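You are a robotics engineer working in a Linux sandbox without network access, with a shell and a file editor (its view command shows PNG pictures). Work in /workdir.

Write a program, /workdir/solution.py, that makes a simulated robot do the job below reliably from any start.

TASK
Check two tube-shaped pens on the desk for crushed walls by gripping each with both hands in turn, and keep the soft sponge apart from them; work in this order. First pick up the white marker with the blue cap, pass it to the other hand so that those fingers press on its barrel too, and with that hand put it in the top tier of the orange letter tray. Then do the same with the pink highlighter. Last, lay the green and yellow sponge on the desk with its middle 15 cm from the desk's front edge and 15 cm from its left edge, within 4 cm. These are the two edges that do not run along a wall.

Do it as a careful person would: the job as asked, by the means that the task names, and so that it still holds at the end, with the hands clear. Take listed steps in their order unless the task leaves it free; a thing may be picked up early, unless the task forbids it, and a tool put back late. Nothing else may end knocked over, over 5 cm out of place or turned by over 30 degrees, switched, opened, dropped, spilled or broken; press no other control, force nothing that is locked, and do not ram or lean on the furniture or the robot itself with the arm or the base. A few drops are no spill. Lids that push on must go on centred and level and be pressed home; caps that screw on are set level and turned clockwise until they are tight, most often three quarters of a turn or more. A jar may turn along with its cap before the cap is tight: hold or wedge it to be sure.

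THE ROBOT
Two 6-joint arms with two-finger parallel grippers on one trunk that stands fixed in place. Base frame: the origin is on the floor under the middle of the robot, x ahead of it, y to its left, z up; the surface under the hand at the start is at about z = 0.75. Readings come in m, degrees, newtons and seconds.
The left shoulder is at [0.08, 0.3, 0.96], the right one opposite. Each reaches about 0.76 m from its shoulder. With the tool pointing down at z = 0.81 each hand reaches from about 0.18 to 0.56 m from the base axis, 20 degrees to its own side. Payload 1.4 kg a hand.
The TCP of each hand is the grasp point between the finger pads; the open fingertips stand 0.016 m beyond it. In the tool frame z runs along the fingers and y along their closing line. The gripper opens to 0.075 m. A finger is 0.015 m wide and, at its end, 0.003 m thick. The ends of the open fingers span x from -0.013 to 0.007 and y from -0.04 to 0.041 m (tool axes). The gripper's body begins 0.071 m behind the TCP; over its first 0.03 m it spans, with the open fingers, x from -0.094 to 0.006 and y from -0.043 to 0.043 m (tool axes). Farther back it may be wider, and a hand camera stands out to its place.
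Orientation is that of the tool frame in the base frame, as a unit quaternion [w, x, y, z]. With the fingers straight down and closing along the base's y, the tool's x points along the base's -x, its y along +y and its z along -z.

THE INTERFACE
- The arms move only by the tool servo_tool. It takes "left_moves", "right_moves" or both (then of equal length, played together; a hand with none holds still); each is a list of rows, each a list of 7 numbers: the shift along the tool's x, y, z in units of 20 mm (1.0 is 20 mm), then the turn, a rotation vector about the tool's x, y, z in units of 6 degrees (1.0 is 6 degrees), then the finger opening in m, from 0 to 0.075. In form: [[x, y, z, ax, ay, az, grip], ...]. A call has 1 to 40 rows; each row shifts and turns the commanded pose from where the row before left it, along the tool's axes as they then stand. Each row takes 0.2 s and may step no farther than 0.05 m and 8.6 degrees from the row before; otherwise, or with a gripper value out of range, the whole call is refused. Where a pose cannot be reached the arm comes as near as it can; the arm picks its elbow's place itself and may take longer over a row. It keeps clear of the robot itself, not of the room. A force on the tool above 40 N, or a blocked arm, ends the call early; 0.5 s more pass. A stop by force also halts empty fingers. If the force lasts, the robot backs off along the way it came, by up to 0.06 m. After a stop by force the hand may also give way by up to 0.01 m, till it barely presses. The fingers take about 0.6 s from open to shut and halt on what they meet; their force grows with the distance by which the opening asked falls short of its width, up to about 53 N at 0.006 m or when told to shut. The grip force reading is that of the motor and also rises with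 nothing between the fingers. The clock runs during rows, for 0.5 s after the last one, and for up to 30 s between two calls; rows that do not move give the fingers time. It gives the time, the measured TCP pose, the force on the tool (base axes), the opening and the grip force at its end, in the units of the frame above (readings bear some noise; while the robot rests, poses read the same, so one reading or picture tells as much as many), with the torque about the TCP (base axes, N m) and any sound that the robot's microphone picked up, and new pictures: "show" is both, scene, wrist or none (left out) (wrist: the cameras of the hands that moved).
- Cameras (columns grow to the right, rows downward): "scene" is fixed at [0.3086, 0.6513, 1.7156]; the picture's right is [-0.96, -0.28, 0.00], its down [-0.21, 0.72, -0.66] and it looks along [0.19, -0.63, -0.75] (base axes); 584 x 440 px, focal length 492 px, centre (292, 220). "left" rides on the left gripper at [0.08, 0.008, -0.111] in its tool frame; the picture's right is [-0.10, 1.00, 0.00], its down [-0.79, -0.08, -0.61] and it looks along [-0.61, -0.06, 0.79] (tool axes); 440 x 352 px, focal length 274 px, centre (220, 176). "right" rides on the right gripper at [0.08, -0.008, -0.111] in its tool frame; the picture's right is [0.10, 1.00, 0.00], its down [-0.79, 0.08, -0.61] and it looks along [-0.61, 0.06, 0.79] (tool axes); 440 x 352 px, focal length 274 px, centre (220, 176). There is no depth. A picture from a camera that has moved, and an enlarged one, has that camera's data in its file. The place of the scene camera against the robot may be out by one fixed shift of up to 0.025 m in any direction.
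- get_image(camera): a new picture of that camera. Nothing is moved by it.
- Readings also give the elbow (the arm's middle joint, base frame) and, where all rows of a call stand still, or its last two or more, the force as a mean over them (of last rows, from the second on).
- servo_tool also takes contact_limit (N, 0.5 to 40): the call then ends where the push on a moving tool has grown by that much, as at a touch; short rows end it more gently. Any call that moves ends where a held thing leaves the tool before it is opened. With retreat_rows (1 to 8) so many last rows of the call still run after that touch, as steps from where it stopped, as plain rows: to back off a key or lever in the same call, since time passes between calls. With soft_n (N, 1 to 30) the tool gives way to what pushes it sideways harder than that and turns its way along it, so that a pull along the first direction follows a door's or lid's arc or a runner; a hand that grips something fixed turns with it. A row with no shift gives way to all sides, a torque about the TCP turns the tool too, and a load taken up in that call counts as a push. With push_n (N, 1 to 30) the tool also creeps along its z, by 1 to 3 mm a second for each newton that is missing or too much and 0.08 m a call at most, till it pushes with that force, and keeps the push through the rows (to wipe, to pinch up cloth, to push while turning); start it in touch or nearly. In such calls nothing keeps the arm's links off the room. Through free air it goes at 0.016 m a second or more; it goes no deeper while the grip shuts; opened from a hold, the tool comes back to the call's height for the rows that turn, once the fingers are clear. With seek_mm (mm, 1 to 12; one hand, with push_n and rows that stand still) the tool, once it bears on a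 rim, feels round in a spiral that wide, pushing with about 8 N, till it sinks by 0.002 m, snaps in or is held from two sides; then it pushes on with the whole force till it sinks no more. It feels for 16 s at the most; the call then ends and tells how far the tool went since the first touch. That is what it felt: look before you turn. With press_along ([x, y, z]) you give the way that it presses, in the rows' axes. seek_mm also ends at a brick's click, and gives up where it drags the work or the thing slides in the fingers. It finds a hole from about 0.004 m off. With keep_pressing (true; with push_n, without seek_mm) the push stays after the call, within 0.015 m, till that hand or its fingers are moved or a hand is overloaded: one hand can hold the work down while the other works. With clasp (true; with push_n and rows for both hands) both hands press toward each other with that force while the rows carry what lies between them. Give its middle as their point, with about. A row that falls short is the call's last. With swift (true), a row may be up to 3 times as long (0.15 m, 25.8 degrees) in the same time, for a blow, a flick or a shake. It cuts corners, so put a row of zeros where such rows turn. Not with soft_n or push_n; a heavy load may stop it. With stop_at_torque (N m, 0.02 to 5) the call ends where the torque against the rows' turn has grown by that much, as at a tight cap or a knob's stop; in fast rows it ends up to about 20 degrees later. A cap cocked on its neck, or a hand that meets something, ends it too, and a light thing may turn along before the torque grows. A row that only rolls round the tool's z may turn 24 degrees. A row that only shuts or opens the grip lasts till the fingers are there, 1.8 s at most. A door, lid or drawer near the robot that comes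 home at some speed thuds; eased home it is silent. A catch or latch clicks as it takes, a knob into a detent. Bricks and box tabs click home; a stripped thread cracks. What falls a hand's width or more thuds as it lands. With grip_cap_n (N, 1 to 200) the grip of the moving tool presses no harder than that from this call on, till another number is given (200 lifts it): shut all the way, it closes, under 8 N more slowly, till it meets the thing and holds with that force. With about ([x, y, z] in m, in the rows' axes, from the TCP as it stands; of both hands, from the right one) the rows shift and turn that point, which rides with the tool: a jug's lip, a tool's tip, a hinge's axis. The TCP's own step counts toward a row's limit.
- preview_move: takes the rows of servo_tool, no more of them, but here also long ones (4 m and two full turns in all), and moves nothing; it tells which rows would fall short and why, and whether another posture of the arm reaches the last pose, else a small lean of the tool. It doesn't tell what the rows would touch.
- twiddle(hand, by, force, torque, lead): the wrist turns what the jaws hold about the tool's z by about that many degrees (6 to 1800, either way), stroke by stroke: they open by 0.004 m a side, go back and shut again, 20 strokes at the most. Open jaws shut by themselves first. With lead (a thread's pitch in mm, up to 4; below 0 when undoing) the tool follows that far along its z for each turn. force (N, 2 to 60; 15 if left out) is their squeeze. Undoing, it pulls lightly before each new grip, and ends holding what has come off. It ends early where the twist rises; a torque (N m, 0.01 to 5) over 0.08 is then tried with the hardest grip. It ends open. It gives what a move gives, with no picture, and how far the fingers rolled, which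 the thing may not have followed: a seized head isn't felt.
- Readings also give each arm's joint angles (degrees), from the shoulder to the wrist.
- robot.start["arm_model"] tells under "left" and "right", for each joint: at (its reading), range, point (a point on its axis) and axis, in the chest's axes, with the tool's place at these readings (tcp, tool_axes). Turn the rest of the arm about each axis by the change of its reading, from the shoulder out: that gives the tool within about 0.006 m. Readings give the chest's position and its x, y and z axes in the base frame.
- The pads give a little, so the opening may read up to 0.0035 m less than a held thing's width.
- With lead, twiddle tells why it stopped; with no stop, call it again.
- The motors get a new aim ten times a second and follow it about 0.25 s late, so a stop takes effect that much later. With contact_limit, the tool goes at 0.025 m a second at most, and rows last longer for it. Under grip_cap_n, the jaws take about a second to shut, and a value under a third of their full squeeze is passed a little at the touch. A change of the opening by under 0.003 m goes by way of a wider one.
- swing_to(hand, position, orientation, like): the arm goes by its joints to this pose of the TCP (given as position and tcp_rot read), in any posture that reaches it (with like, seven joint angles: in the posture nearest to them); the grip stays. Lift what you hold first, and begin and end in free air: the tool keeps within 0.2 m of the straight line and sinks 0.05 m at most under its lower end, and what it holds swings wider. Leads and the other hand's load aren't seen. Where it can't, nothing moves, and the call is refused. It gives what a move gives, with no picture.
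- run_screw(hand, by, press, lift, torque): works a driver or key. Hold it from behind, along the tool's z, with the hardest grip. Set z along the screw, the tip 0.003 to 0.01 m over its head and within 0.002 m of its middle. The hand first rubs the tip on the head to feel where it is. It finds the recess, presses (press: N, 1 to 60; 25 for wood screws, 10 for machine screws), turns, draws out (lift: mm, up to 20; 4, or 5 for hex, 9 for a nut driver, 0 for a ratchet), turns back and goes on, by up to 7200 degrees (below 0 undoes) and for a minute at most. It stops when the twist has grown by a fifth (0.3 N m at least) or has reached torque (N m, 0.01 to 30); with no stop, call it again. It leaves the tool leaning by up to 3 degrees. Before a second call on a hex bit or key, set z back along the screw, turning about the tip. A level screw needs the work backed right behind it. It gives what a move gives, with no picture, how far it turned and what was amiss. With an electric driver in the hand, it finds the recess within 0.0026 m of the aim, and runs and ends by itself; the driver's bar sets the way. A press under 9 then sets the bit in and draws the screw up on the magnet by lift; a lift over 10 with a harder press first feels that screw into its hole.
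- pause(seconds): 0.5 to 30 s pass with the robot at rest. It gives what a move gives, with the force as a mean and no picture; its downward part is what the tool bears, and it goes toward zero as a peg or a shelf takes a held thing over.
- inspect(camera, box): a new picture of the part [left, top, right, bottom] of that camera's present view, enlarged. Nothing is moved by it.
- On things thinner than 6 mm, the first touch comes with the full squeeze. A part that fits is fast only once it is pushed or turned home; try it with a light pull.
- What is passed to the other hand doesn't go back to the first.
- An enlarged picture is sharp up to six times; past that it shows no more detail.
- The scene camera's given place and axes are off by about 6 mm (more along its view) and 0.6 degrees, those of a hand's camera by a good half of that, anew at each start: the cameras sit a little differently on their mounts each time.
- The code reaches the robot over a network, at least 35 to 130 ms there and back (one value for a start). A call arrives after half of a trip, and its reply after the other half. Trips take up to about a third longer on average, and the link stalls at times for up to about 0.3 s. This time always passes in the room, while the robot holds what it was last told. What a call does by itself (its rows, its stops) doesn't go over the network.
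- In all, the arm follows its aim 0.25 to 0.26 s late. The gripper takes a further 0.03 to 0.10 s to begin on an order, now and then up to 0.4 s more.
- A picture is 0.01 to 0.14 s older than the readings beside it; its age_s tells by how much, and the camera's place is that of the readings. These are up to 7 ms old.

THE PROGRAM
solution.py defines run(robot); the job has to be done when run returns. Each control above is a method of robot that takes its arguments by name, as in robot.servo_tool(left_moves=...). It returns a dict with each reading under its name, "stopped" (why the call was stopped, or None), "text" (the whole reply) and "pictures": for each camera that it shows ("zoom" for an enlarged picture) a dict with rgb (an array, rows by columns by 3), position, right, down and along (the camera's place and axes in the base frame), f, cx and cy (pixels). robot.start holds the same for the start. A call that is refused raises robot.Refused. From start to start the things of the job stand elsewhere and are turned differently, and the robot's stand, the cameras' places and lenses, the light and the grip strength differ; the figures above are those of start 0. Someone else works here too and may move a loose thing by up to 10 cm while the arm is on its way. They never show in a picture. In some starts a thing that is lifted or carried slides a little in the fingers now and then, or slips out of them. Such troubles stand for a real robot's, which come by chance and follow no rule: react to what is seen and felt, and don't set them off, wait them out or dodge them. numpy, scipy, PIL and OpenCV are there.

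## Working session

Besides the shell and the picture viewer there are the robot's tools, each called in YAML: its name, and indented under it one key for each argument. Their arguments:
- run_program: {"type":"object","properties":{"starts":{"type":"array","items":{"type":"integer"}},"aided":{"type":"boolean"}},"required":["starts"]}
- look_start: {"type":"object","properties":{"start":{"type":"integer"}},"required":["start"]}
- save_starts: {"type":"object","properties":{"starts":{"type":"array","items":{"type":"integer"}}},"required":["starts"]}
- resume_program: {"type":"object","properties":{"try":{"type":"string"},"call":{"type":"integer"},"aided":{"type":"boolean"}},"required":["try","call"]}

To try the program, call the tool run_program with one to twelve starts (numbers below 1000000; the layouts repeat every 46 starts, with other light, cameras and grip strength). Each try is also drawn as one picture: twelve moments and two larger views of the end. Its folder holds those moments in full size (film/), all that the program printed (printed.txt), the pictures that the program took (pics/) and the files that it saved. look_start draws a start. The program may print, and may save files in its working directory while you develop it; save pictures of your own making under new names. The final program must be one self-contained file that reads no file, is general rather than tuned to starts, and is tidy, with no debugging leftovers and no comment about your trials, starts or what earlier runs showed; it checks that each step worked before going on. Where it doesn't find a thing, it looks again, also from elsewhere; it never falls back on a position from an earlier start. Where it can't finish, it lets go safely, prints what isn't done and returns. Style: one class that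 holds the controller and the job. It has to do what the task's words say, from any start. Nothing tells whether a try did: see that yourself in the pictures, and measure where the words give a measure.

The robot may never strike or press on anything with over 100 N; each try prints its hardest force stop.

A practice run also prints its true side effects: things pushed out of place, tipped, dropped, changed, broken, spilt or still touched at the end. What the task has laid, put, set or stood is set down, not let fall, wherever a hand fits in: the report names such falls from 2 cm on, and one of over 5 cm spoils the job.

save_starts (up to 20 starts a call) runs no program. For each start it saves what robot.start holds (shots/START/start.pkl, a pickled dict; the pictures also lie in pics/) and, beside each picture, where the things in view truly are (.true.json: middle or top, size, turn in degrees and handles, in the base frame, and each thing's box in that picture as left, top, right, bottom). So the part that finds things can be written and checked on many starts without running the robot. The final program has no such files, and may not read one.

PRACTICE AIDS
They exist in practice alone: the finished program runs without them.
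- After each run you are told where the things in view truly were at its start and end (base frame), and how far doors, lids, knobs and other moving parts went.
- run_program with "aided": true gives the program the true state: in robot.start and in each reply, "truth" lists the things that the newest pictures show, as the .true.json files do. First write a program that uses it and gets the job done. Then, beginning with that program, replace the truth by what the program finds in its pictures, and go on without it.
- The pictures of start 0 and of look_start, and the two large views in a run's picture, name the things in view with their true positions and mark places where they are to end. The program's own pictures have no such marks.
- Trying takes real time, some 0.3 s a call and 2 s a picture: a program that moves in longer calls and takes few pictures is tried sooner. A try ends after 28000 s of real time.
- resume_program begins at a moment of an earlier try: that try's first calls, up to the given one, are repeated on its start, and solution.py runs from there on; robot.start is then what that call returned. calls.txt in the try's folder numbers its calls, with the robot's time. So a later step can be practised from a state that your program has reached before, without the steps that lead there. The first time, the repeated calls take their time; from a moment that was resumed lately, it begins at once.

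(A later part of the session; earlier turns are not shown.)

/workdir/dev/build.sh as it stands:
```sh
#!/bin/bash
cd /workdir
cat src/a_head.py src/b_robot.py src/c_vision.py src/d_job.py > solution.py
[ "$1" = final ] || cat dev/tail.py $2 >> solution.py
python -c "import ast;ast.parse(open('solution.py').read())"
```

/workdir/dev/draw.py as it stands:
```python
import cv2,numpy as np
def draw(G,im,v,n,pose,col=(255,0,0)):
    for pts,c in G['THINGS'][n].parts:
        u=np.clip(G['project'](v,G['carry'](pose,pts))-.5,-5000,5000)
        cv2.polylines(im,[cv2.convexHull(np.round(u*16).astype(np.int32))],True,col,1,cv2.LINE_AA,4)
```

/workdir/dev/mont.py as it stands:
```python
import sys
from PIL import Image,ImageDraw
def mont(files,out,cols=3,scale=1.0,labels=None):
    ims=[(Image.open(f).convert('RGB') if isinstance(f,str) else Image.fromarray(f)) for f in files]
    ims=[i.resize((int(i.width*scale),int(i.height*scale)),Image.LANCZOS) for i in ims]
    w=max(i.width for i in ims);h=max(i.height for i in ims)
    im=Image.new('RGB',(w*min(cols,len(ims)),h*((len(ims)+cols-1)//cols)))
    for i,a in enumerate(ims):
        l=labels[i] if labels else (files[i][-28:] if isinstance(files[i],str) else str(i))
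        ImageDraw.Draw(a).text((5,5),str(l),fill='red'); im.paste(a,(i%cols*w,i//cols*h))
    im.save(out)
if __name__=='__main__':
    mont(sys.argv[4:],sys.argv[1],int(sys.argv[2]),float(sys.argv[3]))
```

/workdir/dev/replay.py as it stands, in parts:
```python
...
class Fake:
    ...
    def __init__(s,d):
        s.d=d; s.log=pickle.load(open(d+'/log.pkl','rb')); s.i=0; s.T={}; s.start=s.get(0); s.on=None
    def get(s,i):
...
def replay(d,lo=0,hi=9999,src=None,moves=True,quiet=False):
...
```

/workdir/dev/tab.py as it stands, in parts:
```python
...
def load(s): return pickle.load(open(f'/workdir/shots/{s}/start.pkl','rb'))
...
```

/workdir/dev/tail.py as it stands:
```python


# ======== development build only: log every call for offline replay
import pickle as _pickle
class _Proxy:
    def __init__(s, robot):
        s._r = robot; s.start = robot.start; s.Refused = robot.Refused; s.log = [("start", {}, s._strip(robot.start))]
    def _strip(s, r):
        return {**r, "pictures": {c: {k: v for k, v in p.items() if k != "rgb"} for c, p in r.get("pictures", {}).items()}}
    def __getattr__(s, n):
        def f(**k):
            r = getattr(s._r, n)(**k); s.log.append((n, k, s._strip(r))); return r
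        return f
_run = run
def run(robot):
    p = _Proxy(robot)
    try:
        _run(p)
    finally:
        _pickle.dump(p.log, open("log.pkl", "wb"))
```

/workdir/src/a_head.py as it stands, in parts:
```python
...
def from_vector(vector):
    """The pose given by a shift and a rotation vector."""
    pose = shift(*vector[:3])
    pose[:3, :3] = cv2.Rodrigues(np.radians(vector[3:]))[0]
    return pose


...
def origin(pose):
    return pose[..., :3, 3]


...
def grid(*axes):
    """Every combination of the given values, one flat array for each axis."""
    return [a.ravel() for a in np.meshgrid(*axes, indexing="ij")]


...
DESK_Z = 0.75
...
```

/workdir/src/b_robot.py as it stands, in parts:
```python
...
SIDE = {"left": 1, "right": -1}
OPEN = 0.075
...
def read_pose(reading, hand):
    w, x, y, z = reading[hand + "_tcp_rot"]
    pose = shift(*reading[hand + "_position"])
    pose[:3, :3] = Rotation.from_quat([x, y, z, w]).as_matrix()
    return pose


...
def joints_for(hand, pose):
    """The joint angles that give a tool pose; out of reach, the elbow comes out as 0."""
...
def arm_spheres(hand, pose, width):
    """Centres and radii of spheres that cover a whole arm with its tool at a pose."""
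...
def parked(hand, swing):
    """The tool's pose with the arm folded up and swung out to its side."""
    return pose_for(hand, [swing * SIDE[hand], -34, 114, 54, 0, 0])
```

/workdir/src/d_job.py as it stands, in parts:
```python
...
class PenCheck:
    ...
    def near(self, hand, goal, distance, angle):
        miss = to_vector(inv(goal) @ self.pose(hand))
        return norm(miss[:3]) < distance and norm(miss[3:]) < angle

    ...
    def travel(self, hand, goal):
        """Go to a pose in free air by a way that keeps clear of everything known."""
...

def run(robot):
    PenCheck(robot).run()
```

run_program:
  starts: [0]
  aided: true

```text
start 0: the program crashed; ended at 4 s after 2 calls; force stops 0; side effects: none; picture: runs/008_start0/film.png
truly, at the start (base frame, m): marker pen middle [0.506, -0.353, 0.759], turned 60.0 degrees; third letter tray top [0.772, 0.103, 0.934], turned -46.0 degrees; highlighter middle [0.268, -0.364, 0.758], turned 77.0 degrees; sponge middle [0.46, -0.148, 0.766]; desk top top [0.894, -0.377, 0.75], turned -45.0 degrees; eraser middle [0.383, -0.494, 0.756], turned -45.0 degrees; lower front tray link middle [0.636, -0.03, 0.825], turned to 0.0 degrees (shut 0.0, open 39.0); upper front tray link middle [0.689, 0.022, 0.914], turned to 0.0 degrees (shut 0.0, open 39.0); second tray tier middle [0.735, 0.067, 0.856], turned to 0.0 degrees (shut 0.0, open 39.0); three-tier letter tray middle [0.666, -0.001, 0.784], turned -46.0 degrees; lower rear tray link middle [0.758, 0.09, 0.825], turned to 0.0 degrees (shut 0.0, open 39.0); third tray tier middle [0.788, 0.119, 0.945], turned to 0.0 degrees (shut 0.0, open 39.0); upper rear tray link middle [0.811, 0.142, 0.914], turned to 0.0 degrees (shut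 0.0, open 39.0); voucher file cover middle [0.818, -0.353, 0.752], turned to -0.0 degrees (shut 101.0, open 0.0)
truly, at the end (base frame, m): marker pen middle [0.506, -0.353, 0.759], turned 60.0 degrees; third letter tray top [0.772, 0.103, 0.934], turned -46.0 degrees; highlighter middle [0.268, -0.364, 0.758], turned 77.0 degrees; sponge middle [0.46, -0.148, 0.766]; desk top top [0.894, -0.377, 0.75], turned -45.0 degrees; eraser middle [0.383, -0.494, 0.756], turned -45.0 degrees
truly, parts that move: lower front tray link turns from 0 (shut) to 39 (open) degrees: 0 at the start, 0 to 0 on the way, 0 at the end; upper front tray link turns from 0 (shut) to 39 (open) degrees: 0 at the start, 0 to 0 on the way, 0 at the end; second tray tier turns from 0 (shut) to 39 (open) degrees: 0 at the start, 0 to 0 on the way, 0 at the end; lower rear tray link turns from 0 (shut) to 39 (open) degrees: 0 at the start, 0 to 0 on the way, 0 at the end; third tray tier turns from 0 (shut) to 39 (open) degrees: 0 at the start, 0 to 0 on the way, 0 at the end; upper rear tray link turns from 0 (shut) to 39 (open) degrees: 0 at the start, 0 to 0 on the way, 0 at the end; voucher file cover turns from 101 (shut) to 0 (open) degrees: -0 at the start, -0 to -0 on the way, -0 at the end
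Traceback (most recent call last):
  File "solution.py", line 929, in run
    _run(p)
    ~~~~^^^
  File "solution.py", line 911, in run
    PenCheck(robot).run()
    ~~~~~~~~~~~~~~~~~~~^^
  File "solution.py", line 563, in run
    self.survey()
    ~~~~~~~~~~~^^
  File "solution.py", line 587, in survey
    self.stand_aside(hand)
    ^^^^^^^^^^^^^^^^
AttributeError: 'PenCheck' object has no attribute 'stand_aside'
```

```bash
cd /workdir && python - <<'EOF'
b=open('src/b_robot.py').read().replace("-34, 114, 54, 0, 0]","-34, 100, 69, 0, 0]"); open('src/b_robot.py','w').write(b)
d=open('src/d_job.py').read()
d=d.replace('''

def run(robot):''','''
    def stand_aside(self, hand):
        """Park an arm where it hides least of the desk from the scene camera."""
        x, y = grid(np.arange(0.2, 0.75, 0.05), np.arange(-0.5, 0.3, 0.05))
        sights = np.linspace(np.c_[x, y, np.full(x.shape, DESK_Z)], origin(self.scene.pose), 30)

        def hidden(swing):
            centres, radii = arm_spheres(hand, parked(hand, swing), OPEN)
            gaps = cdist(sights.reshape(-1, 3), centres[radii > 0.01]).min(1).reshape(30, -1)
            return (gaps.min(0) < 0.06).sum() + 0.05 * abs(swing - 70)

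        goal = parked(hand, min((10, 40, 70, 100), key=hidden))
        if not self.near(hand, goal, 0.03, 10):
            self.travel(hand, goal)


def run(robot):''')
open('src/d_job.py','w').write(d)
EOF
dev/build.sh dev
```

```text
(no output)
```

run_program:
  starts: [0]
  aided: true

```text
start 0: the program crashed; ended at 78 s after 63 calls; force stops 0; side effects: marker blue is still touched; picture: runs/009_start0/film.png
truly, at the start (base frame, m): marker pen middle [0.506, -0.353, 0.759], turned 60.0 degrees; third letter tray top [0.772, 0.103, 0.934], turned -46.0 degrees; highlighter middle [0.268, -0.364, 0.758], turned 77.0 degrees; sponge middle [0.46, -0.148, 0.766]; desk top top [0.894, -0.377, 0.75], turned -45.0 degrees; eraser middle [0.383, -0.494, 0.756], turned -45.0 degrees; lower front tray link middle [0.636, -0.03, 0.825], turned to 0.0 degrees (shut 0.0, open 39.0); upper front tray link middle [0.689, 0.022, 0.914], turned to 0.0 degrees (shut 0.0, open 39.0); second tray tier middle [0.735, 0.067, 0.856], turned to 0.0 degrees (shut 0.0, open 39.0); three-tier letter tray middle [0.666, -0.001, 0.784], turned -46.0 degrees; lower rear tray link middle [0.758, 0.09, 0.825], turned to 0.0 degrees (shut 0.0, open 39.0); third tray tier middle [0.788, 0.119, 0.945], turned to 0.0 degrees (shut 0.0, open 39.0); upper rear tray link middle [0.811, 0.142, 0.914], turned to 0.0 degrees (shut 0.0, open 39.0); voucher file cover middle [0.818, -0.353, 0.752], turned to -0.0 degrees (shut 101.0, open 0.0)
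truly, at the end (base frame, m): marker pen middle [0.411, -0.211, 0.845], turned -11.0 degrees; third letter tray top [0.772, 0.103, 0.934], turned -46.0 degrees; highlighter middle [0.268, -0.364, 0.758], turned 77.0 degrees; sponge middle [0.46, -0.148, 0.766]; desk top top [0.894, -0.377, 0.75], turned -45.0 degrees; lower front tray link middle [0.636, -0.03, 0.825], turned to 0.0 degrees (shut 0.0, open 39.0); eraser middle [0.383, -0.494, 0.756], turned -45.0 degrees; three-tier letter tray middle [0.666, -0.001, 0.784], turned -46.0 degrees; upper front tray link middle [0.689, 0.022, 0.914], turned to 0.0 degrees (shut 0.0, open 39.0); second tray tier middle [0.735, 0.067, 0.856], turned to 0.0 degrees (shut 0.0, open 39.0); voucher file cover middle [0.818, -0.353, 0.752], turned to -0.0 degrees (shut 101.0, open 0.0)
truly, parts that move: lower front tray link turns from 0 (shut) to 39 (open) degrees: 0 at the start, 0 to 0 on the way, 0 at the end; upper front tray link turns from 0 (shut) to 39 (open) degrees: 0 at the start, 0 to 0 on the way, 0 at the end; second tray tier turns from 0 (shut) to 39 (open) degrees: 0 at the start, 0 to 0 on the way, 0 at the end; lower rear tray link turns from 0 (shut) to 39 (open) degrees: 0 at the start, 0 to 0 on the way, 0 at the end; third tray tier turns from 0 (shut) to 39 (open) degrees: 0 at the start, 0 to 0 on the way, 0 at the end; upper rear tray link turns from 0 (shut) to 39 (open) degrees: 0 at the start, 0 to 0 on the way, 0 at the end; voucher file cover turns from 101 (shut) to 0 (open) degrees: -0 at the start, -0 to -0 on the way, -0 at the end; voucher file spine turns from 90 (shut) to 0 (open) degrees: 0 at the start, 0 to 0 on the way, 0 at the end
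check_pen: the marker has moved
check_pen: the second hand missed the pen
Traceback (most recent call last):
  File "solution.py", line 943, in run
    _run(p)
    ~~~~^^^
  File "solution.py", line 925, in run
    PenCheck(robot).run()
    ~~~~~~~~~~~~~~~~~~~^^
  File "solution.py", line 565, in run
    self.persist(self.check_pen, pen)
    ~~~~~~~~~~~~^^^^^^^^^^^^^^^^^^^^^
  File "solution.py", line 574, in persist
    return step(*arguments)
  File "solution.py", line 602, in check_pen
    self.hand_over(pen)
    ~~~~~~~~~~~~~~^^^^^
  File "solution.py", line 701, in hand_over
    raise RuntimeError("the second hand missed the pen")
RuntimeError: the second hand missed the pen
```

```bash
cd /workdir && python dev/replay.py 009_start0 -m | cut -c1-230; python dev/mont.py v/a.png 4 0.8 $(ls v/fits/* | tail -16)
```

```text
  1 survey.line l n8 [ 304  300 1082] lag [2 0 2] F[ 1 -1  3] w75.0/0  
  2 survey.line r n8 [ 304 -299 1082] lag [2 1 1] F[ 0  0 -1] w75.0/0  
  3 stand_aside.travel l n15 [ 144  528 1083] lag [2 0 3] F[ 1 -1 -1] w75.0/0  
  4 stand_aside.travel r n15 [ 144 -528 1081] lag [1 0 1] F[ 1  2 -2] w75.0/0  Traceback (most recent call last):
  File "/workdir/dev/replay.py", line 65, in replay
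    try: job.run()
         ~~~~~~~^^
  File "<string>", line 563, in run
  File "<string>", line 588, in survey
  File "<string>", line 762, in view
  File "/workdir/dev/replay.py", line 23, in f
    r=s.get(s.i)
  File "/workdir/dev/replay.py", line 15, in get
    r=s.log[i][2]; r={**r,'pictures':{c:{**p,'rgb':np.array(Image.open('%s/pics/%03d_%s.png'%(s.d,i,c)).convert('RGB'))} for c,p in r['pictures'].items()}}
                                                            ~~~~~~~~~~^^^^^^^^^^^^^^^^^^^^^^^^^^^^^^^^^
    fp = builtins.open(filename, "rb")
FileNotFoundError: [Errno 2] No such file or directory: '/workdir/runs/009_start0/pics/005_scene.png'
ls: cannot access 'v/fits/*': No such file or directory
Traceback (most recent call last):
  File "/workdir/dev/mont.py", line 13, in <module>
    mont(sys.argv[4:],sys.argv[1],int(sys.argv[2]),float(sys.argv[3]))
    ~~~~^^^^^^^^^^^^^^^^^^^^^^^^^^^^^^^^^^^^^^^^^^^^^^^^^^^^^^^^^^^^^^
  File "/workdir/dev/mont.py", line 6, in mont
    w=max(i.width for i in ims);h=max(i.height for i in ims)
ValueError: max() iterable argument is empty
```

View /workdir/v/a.png

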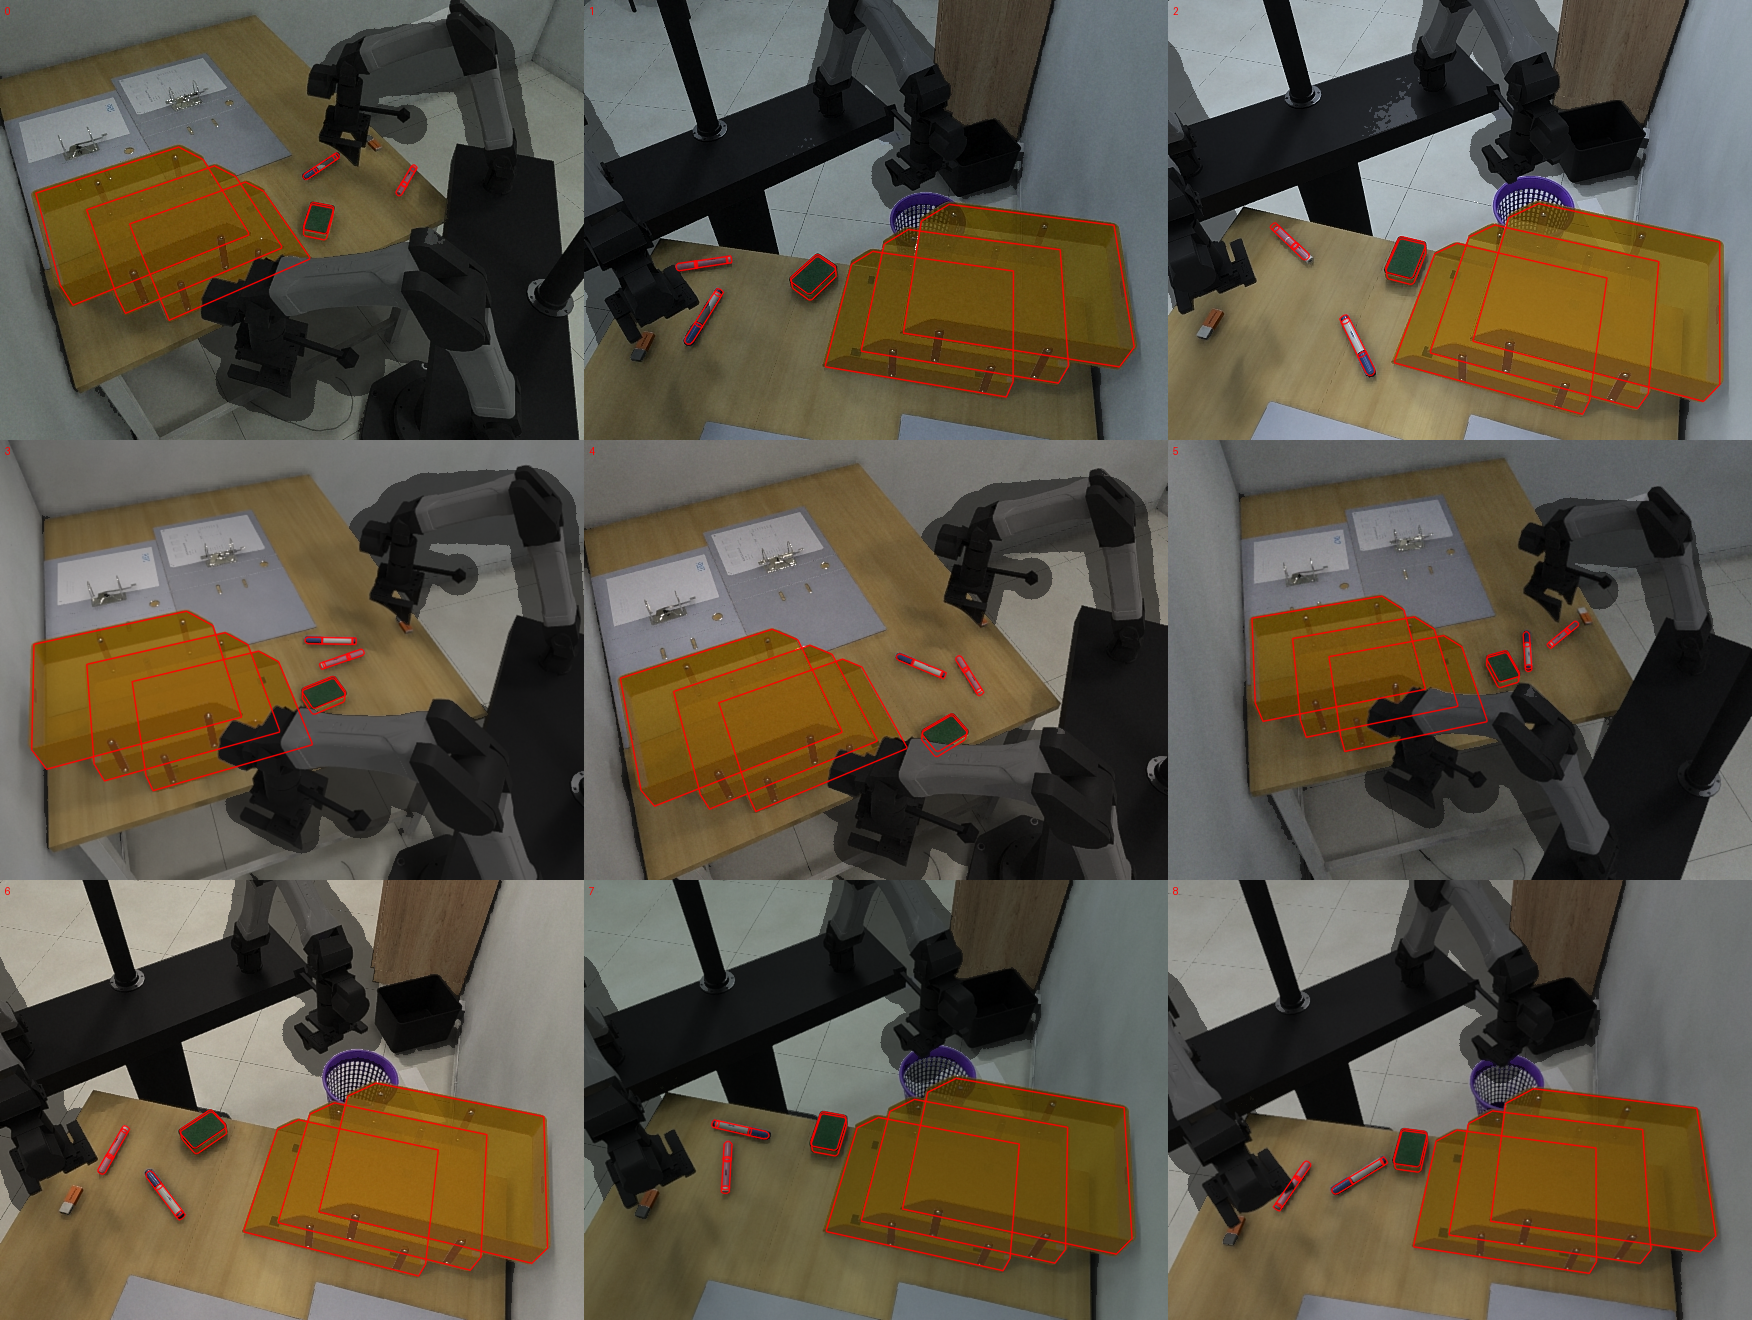

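```bash
cd /workdir && ls runs/009_start0/pics/*.png | xargs -n1 basename | tr '\n' ' '; python - <<'EOF'
import pickle
L=pickle.load(open('runs/009_start0/log.pkl','rb'))
print([(i,list(l[2]['pictures'])[0]) for i,l in enumerate(L) if l[2].get('pictures')])
EOF
```

```text
000_left.png 000_right.png 000_scene.png 006_scene.png 007_scene.png 008_zoom.png 009_scene.png 010_zoom.png 013_right.png 018_right.png 021_scene.png 022_zoom.png 024_right.png 027_right.png 029_right.png 031_right.png 037_right.png 043_right.png 051_right.png 054_right.png 057_left.png 060_left.png 066_left.png [(0, 'scene'), (5, 'scene'), (6, 'scene'), (7, 'zoom'), (8, 'scene'), (9, 'zoom'), (11, 'right'), (16, 'right'), (18, 'scene'), (19, 'zoom'), (21, 'right'), (23, 'right'), (25, 'right'), (27, 'right'), (32, 'right'), (37, 'right'), (44, 'right'), (46, 'right'), (48, 'left'), (51, 'left'), (56, 'left')]
```

```bash
cd /workdir && python - <<'EOF'
r=open('dev/replay.py').read()
r=r.replace("s.i=0; s.T={};","s.i=0; s.T={}; s.no=dict(zip([i for i,l in enumerate(s.log) if l[2]['pictures']],sorted({int(os.path.basename(f).split('_')[0]) for f in glob.glob(d+'/pics/*.png')})));").replace("%(s.d,i,c)","%(s.d,s.no[i],c)")
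open('dev/replay.py','w').write(r)
EOF
python dev/replay.py 009_start0 -m | cut -c1-230; python dev/mont.py v/c.png 4 0.8 $(ls v/fits/* | tail -16)
```

```text
  1 survey.line l n8 [ 304  300 1082] lag [2 0 2] F[ 1 -1  3] w75.0/0  
  2 survey.line r n8 [ 304 -299 1082] lag [2 1 1] F[ 0  0 -1] w75.0/0  
  3 stand_aside.travel l n15 [ 144  528 1083] lag [2 0 3] F[ 1 -1 -1] w75.0/0  
  4 stand_aside.travel r n15 [ 144 -528 1081] lag [1 0 1] F[ 1  2 -2] w75.0/0  
  6   search scene tray s0.96 v0.99 at [790  88 933] 43 err [ 18 -15   0] 0
  7   search zoom tray s0.95 v0.99 at [791  88 933] 43 err [ 20 -15   0] 0
  7   search zoom mark s0.70 v0.65 at [ 522 -374  759] 60 err [ 17 -22   0] 0
  7   search zoom high s0.87 v0.93 at [ 279 -388  758] 76 err [ 11 -25   0] 0
  7   search zoom spon s0.98 v0.96 at [ 476 -166  766] 92 err [ 16 -18   0]
  7 pick marker right give
  8   search scene mark s0.68 v0.66 at [ 521 -375  759] 58 err [ 15 -22   0] -1
  9   search zoom mark s0.85 v0.94 at [ 521 -377  759] 58 err [ 15 -24   0] -1
 10 pick.travel r n28 [ 520 -377  841] lag [-1  0  4] F[-11   1   0] w75.0/0  
 11   search right mark s0.71 v0.74 at [ 504 -356  759] 62 err [-1 -3  0] 2
 12 settle.line r n4 [ 504 -356  804] lag [-2 -2 -5] F[ 8 -1 -1] w40.1/0  
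 13 settle.line r n1 [ 504 -355  805] lag [-3 -1 -7] F[ 6  0 -1] w40.1/0  
 14 settle.line r n1 [ 509 -355  811] lag [-5 -1 -8] F[-4 -1 -1] w40.1/0  
 15 settle.line r n2 [ 505 -355  808] lag [4 0 7] F[2 0 2] w40.1/0  
 16   fit right mark s0.00 v0.39 d [ -6 -10 -31   0   4  -2] err [-52 -83 -31] 0
 17 pick.line r n3 [ 496 -355  822] lag [-4  0 -9] F[ 0 -1 -2] w40.1/0  
 17 PRINT check_pen: the marker has moved
 17 pick marker right give
 18   search scene mark s0.75 v0.67 at [ 578 -304  759] 58 err [ 16 -22   0] 0
 19   search zoom mark s0.87 v0.94 at [ 579 -306  759] 57 err [ 16 -24   0] -1
 20 pick.travel r n8 [ 578 -311  842] lag [-1 -3  4] F[-15   0  -2] w75.0/0  
 21   search right mark s0.91 v0.95 at [ 518 -398  759] 75 err [ -45 -115    0] 16
 22 pick.travel r n8 [ 518 -394  831] lag [-1  3 -6] F[ 8  0 -1] w75.0/0  
 23   search right mark s0.80 v0.58 at [ 598 -203  759] -113 err [35 80  0] -172
 24 pick.travel r n9 [ 594 -215  842] lag [ 0 -2  3] F[0 0 1] w75.0/0  
 25   search right mark s0.95 v0.97 at [ 569 -280  759] 61 err [7 3 0] 2
 26 pick.travel r n4 [ 569 -279  840] lag [0 2 2] F[-1  1 -1] w75.0/0  
 27   search right mark s0.85 v0.87 at [ 563 -288  759] 60 err [ 0 -5  0] 1
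 28 settle.line r n3 [ 561 -289  805] lag [-2  2 -6] F[0 1 0] w40.1/0  
 29 settle.line r n1 [ 561 -290  805] lag [-4  2 -9] F[-2  0 -3] w40.1/0  
 30 settle.line r n1 [ 565 -290  810] lag [-2  2 -7] F[14  0 -1] w40.1/0  
 31 settle.line r n1 [ 563 -291  809] lag [-1  1 -6] F[ 4  0 -1] w40.1/0  
 32   fit right mark s0.91 v0.92 d [ 10   2 -10   0  -2   0] err [  3   4 -10] 1
 33 settle.line r n6 [ 565 -282  768] lag [ 3 -3 16] F[-7 -1  3] w40.1/0  
 34 settle.line r n1 [ 565 -282  767] lag [ 3 -5 25] F[-8  0  8] w39.7/0  
 35 settle.line r n1 [ 565 -282  767] lag [ 3 -6 34] F[-10  -2  11] w39.7/0  
 36 settle.line r n1 [ 566 -282  766] lag [ 4 -8 42] F[ 0 -1 14] w39.5/0  
 37   fit right mark s0.83 v0.75 d [ 7  4 -5  0 -3  0] err [  3  12 -15] 2
 38 settle.line r n2 [ 565 -281  768] lag [  3 -11  21] F[ 5 -2  6] w39.9/0  
 39 settle.line r n2 [ 566 -280  766] lag [  4 -19  34] F[-1 -4 12] w39.7/0  
 40 settle.line r n2 [ 566 -280  766] lag [  6 -26  47] F[-8 -5 14] w39.7/0  
 41 settle.line r n2 [ 566 -279  765] lag [  8 -33  58] F[-3 -5 19] w39.7/0  
 42 pick.grip r n3 [ 570 -278  764] lag [ 13 -32  58] F[-8 -4 19] w15.8/52  
 43 pick.line r n4 [ 570 -264  768] lag [ 12 -18  16] F[ 6 -1  4] w15.8/53  
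 44   fit right mark s0.82 v0.66 d [ 2  1 -7  0 -1 -1] err [ 3  9 -8] 1
 44 hand_over marker
 45 hand_over.travel r n26 [ 413 -211  846] lag [-1  0 -5] F[ 4 -1 -2] w15.6/52  
 46   fit right mark s0.89 v0.85 d [ 1  0 -1  0  0  0] err [  7   9 -10] -1
 47 hand_over.travel l n36 [ 366 -124  882] lag [3 0 7] F[1 0 3] w75.0/0  
 48   fit left mark s0.25 v0.27 d [133 -54  35   0 -14  12] err [121 -85 -23] -2
 49 settle.line l n5 [ 385 -164  854] lag [2 1 6] F[-4  4  3] w45.0/0  
 50 settle.line l n1 [ 384 -164  853] lag [ 5 -2 10] F[1 0 2] w45.0/0  
 51   fit left mark s0.00 v0.00 d [108 -48  13   0  -4  -8] err [101 -60 -34] -10
 52 settle.line l n3 [ 381 -182  833] lag [ 4  7 -1] F[-4  8  4] w44.8/0  
 53 settle.line l n1 [ 381 -184  833] lag [ 8 11 -3] F[-3  6  3] w44.8/0  
 54 settle.line l n1 [ 381 -185  833] lag [12 13 -5] F[-1  6  2] w44.8/0  
 55 settle.line l n2 [ 381 -186  834] lag [ 14  17 -17] F[ 1  5 -1] w44.8/0  
 56   fit left mark s0.00 v0.00 d [107 -17  15   0  -5  -4] err [104 -34  -9] -7
 57 settle.line l n1 [ 381 -186  834] lag [ 13  15 -17] F[ 1  4 -1] w44.8/0  
 58 settle.line l n1 [ 379 -186  834] lag [ 17  13 -12] F[ 3  0 -2] w44.8/0  
 59 settle.line l n1 [ 379 -186  834] lag [ 19  14 -14] F[ 3  2 -5] w44.8/0  
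 60 settle.line l n1 [ 377 -186  833] lag [ 19  15 -16] F[ 3  0 -4] w44.6/0  
 61 hand_over.grip l n3 [ 359 -198  839] lag [  1   3 -10] F[ 0 -1 -1] w0.0/40  
 62 hand_over.grip l n3 [ 359 -192  830] lag [  2   9 -19] F[ 2  1 -2] w45.0/0  
 63 hand_over.line l n7 [ 361 -127  870] lag [-1 -3 -4] F[ 2 -2 -4] w45.2/0  
 63 PRINT check_pen: the second hand missed the penTraceback (most recent call last):
  File "/workdir/dev/replay.py", line 65, in replay
    try: job.run()
         ~~~~~~~^^
  File "<string>", line 565, in run
  File "<string>", line 574, in persist
  File "<string>", line 602, in check_pen
  File "/workdir/dev/replay.py", line 51, in f
    say(m,*[x for x in a if isinstance(x,(str,float))]); ev.append((R.i,m,a)); return f0(self,*a,**k)
                                                                                      ~~^^^^^^^^^^^^^
  File "<string>", line 701, in hand_over
RuntimeError: the second hand missed the pen
```

View /workdir/v/c.png

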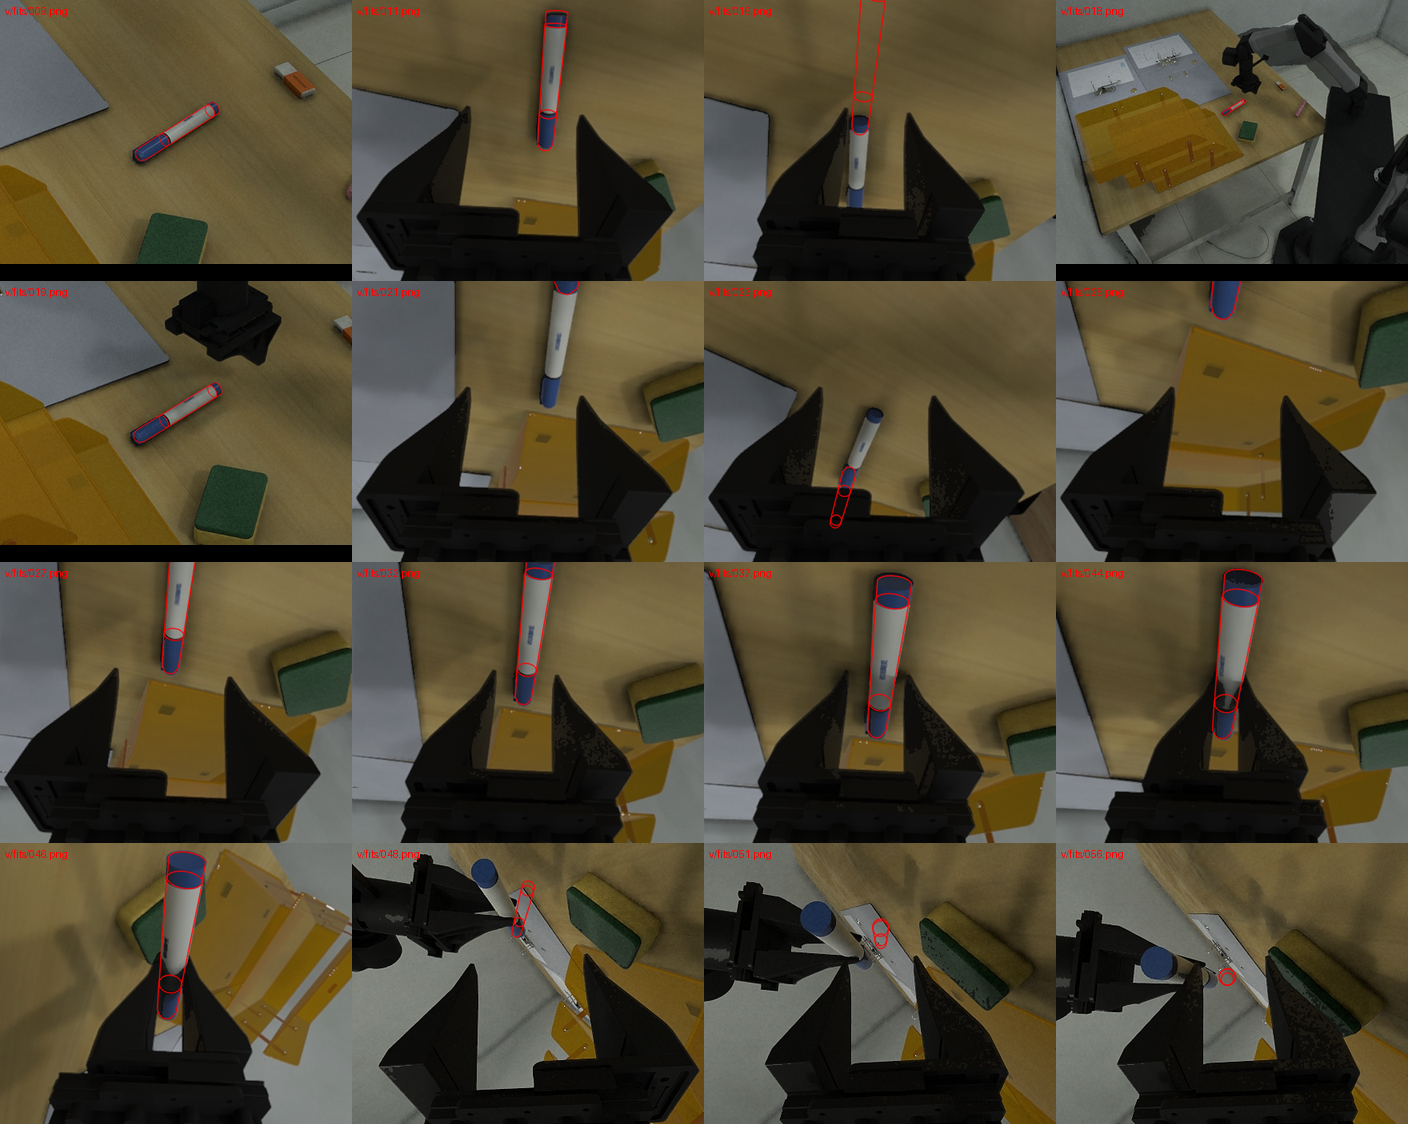

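```bash
cd /workdir && cat > dev/lag.py <<'EOF'
import pickle,sys,glob
exec(open('src/a_head.py').read()+open('src/b_robot.py').read())
np.set_printoptions(precision=2,suppress=True,linewidth=200,floatmode='fixed',sign=' ')
d=sorted(glob.glob('/workdir/runs/*'+sys.argv[1]))[-1]
L=pickle.load(open(d+'/log.pkl','rb')); lo,hi=map(int,sys.argv[2:4])
for h in SIDE:
    aim=read_pose(L[0][2],h); q0=joints_for(h,aim)
    for i,(n,k,r) in enumerate(L):
        if n=='servo_tool' and h+'_moves' in k:
            for row in k[h+'_moves']: aim=aim@from_vector(np.array(row[:6])*[.02,.02,.02,6,6,6])
            q=joints_for(h,read_pose(r,h))
            if lo<=i<=hi: print(i,h[0],'moved',q-q0,'lag',joints_for(h,aim)-q,r['stopped'] or '')
            if r['stopped']: aim=read_pose(r,h)
            q0=q
EOF
python dev/lag.py 009_start0 10 33; python dev/lag.py 009_start0 47 63
```

```text
10 r moved [ 64.84  88.15 -56.61  13.32  -0.20 -62.51] lag [ 0.09  0.80 -0.52 -0.02  0.03 -0.44] 
12 r moved [ 2.58 -2.29 12.97 -9.86 -0.01 -1.63] lag [ 0.25 -1.22  0.94 -0.73  0.07 -0.37] 
13 r moved [ 0.09 -0.52  0.72 -0.46 -0.03 -0.01] lag [ 0.24 -1.40  0.75 -0.69  0.14 -0.45] 
14 r moved [ 0.09 -0.56 -0.43 -0.32  0.11 -0.06] lag [ 0.14 -1.02 -0.16 -0.32  0.09 -0.46] 
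15 r moved [-0.03  0.10  0.39  0.49 -0.04 -0.03] lag [ 0.08  0.80  0.25  0.20  0.09 -0.44] 
17 r moved [-0.01 -0.51 -2.13  5.05  0.07 -0.01] lag [ 0.09 -0.91 -0.65  0.38  0.02 -0.43] 
20 r moved [  0.94  11.71 -27.79   5.36 -12.30   6.37] lag [ 0.11  1.03 -1.20  0.54 -0.55  0.15] 
22 r moved [ -5.36 -10.15  22.75  -3.42  11.97 -24.24] lag [-0.21 -1.09  0.54 -0.33  0.25 -0.45] 
24 r moved [ 11.46   6.35 -13.75  -9.18 -25.06  24.26] lag [ 0.01  0.67 -0.41 -0.00 -0.73  0.10] 
26 r moved [-2.79  0.14 -1.64  9.06 12.38 -0.36] lag [-0.22  0.70 -0.93  0.59  0.06 -0.22] 
28 r moved [-1.05 -0.06  8.11 -7.16  0.04 -0.43] lag [-0.24 -0.89  0.36 -0.37  0.04 -0.41] 
29 r moved [-0.06 -0.01 -0.06  0.18  0.05 -0.08] lag [-0.27 -1.25  0.39 -0.60 -0.02 -0.46] 
30 r moved [-0.02 -0.36 -0.35 -0.28 -0.08 -0.47] lag [-0.27 -1.25  0.75 -0.55 -0.01 -0.04] 
31 r moved [-0.12 -0.44  1.02 -0.59 -0.00  0.14] lag [-0.17 -0.82  0.10  0.09  0.01  0.56] 
33 r moved [ 1.01  3.75  2.50 -6.36  0.37  1.25] lag [ 0.34  1.92 -0.06 -0.98 -0.01  0.39] 
47 l moved [-118.41   63.84   12.22  -98.33    3.80  -62.28] lag [-0.22  0.81  0.29 -0.35  0.08 -0.32] 
49 l moved [ -1.44  10.86 -11.71   1.20  -0.85  -0.69] lag [-0.35  0.56 -0.20  0.44 -0.55 -0.46] 
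50 l moved [-0.23  0.01  0.07  0.30 -0.59 -0.49] lag [-0.31  0.60  0.53  0.26 -0.31 -0.14] 
52 l moved [-2.04  4.77 -4.12  0.06 -2.42 -0.68] lag [-0.74  0.73 -0.64 -1.03  0.01 -0.33] 
53 l moved [-0.24  0.11 -0.23  0.01 -0.38  0.01] lag [-1.07  0.82 -0.66 -1.74  0.61 -0.39] 
54 l moved [-0.12  0.30 -0.01 -0.82 -0.14 -0.06] lag [-1.30  0.61 -0.66 -1.64  1.34 -0.39] 
55 l moved [-0.11 -0.03 -0.10  0.03 -0.27  0.06] lag [-1.41 -0.70 -0.57 -1.56  2.34 -0.45] 
57 l moved [-0.13 -0.01 -0.04  0.19 -0.49 -0.22] lag [-1.39 -0.69 -0.43 -1.68  1.69 -0.29] 
58 l moved [-0.02 -0.06  0.21 -0.21  0.36  0.29] lag [-1.34 -0.80  0.32 -1.57  2.82  0.15] 
59 l moved [ 0.00 -0.07 -0.02  0.10  0.28 -0.04] lag [-1.30 -0.84  0.27 -1.57  3.67 -0.36] 
60 l moved [ 0.10  0.04  0.22 -0.21  0.91  0.06] lag [-1.35 -0.93 -0.01 -1.34  3.62 -0.51] 
61 l moved [-1.16 -0.11 -0.11 -0.79  3.40 -0.18] lag [-0.20 -0.82  0.10 -0.56  0.22 -0.33] 
62 l moved [ 0.42  0.00  0.21  2.02 -0.03 -0.05] lag [-0.61 -0.82 -0.11 -2.58  0.26 -0.27] 
63 l moved [  4.46 -14.04  15.42  -2.40   0.44   1.19] lag [ 0.28 -0.97  0.49  0.18 -0.13  0.49] 
```

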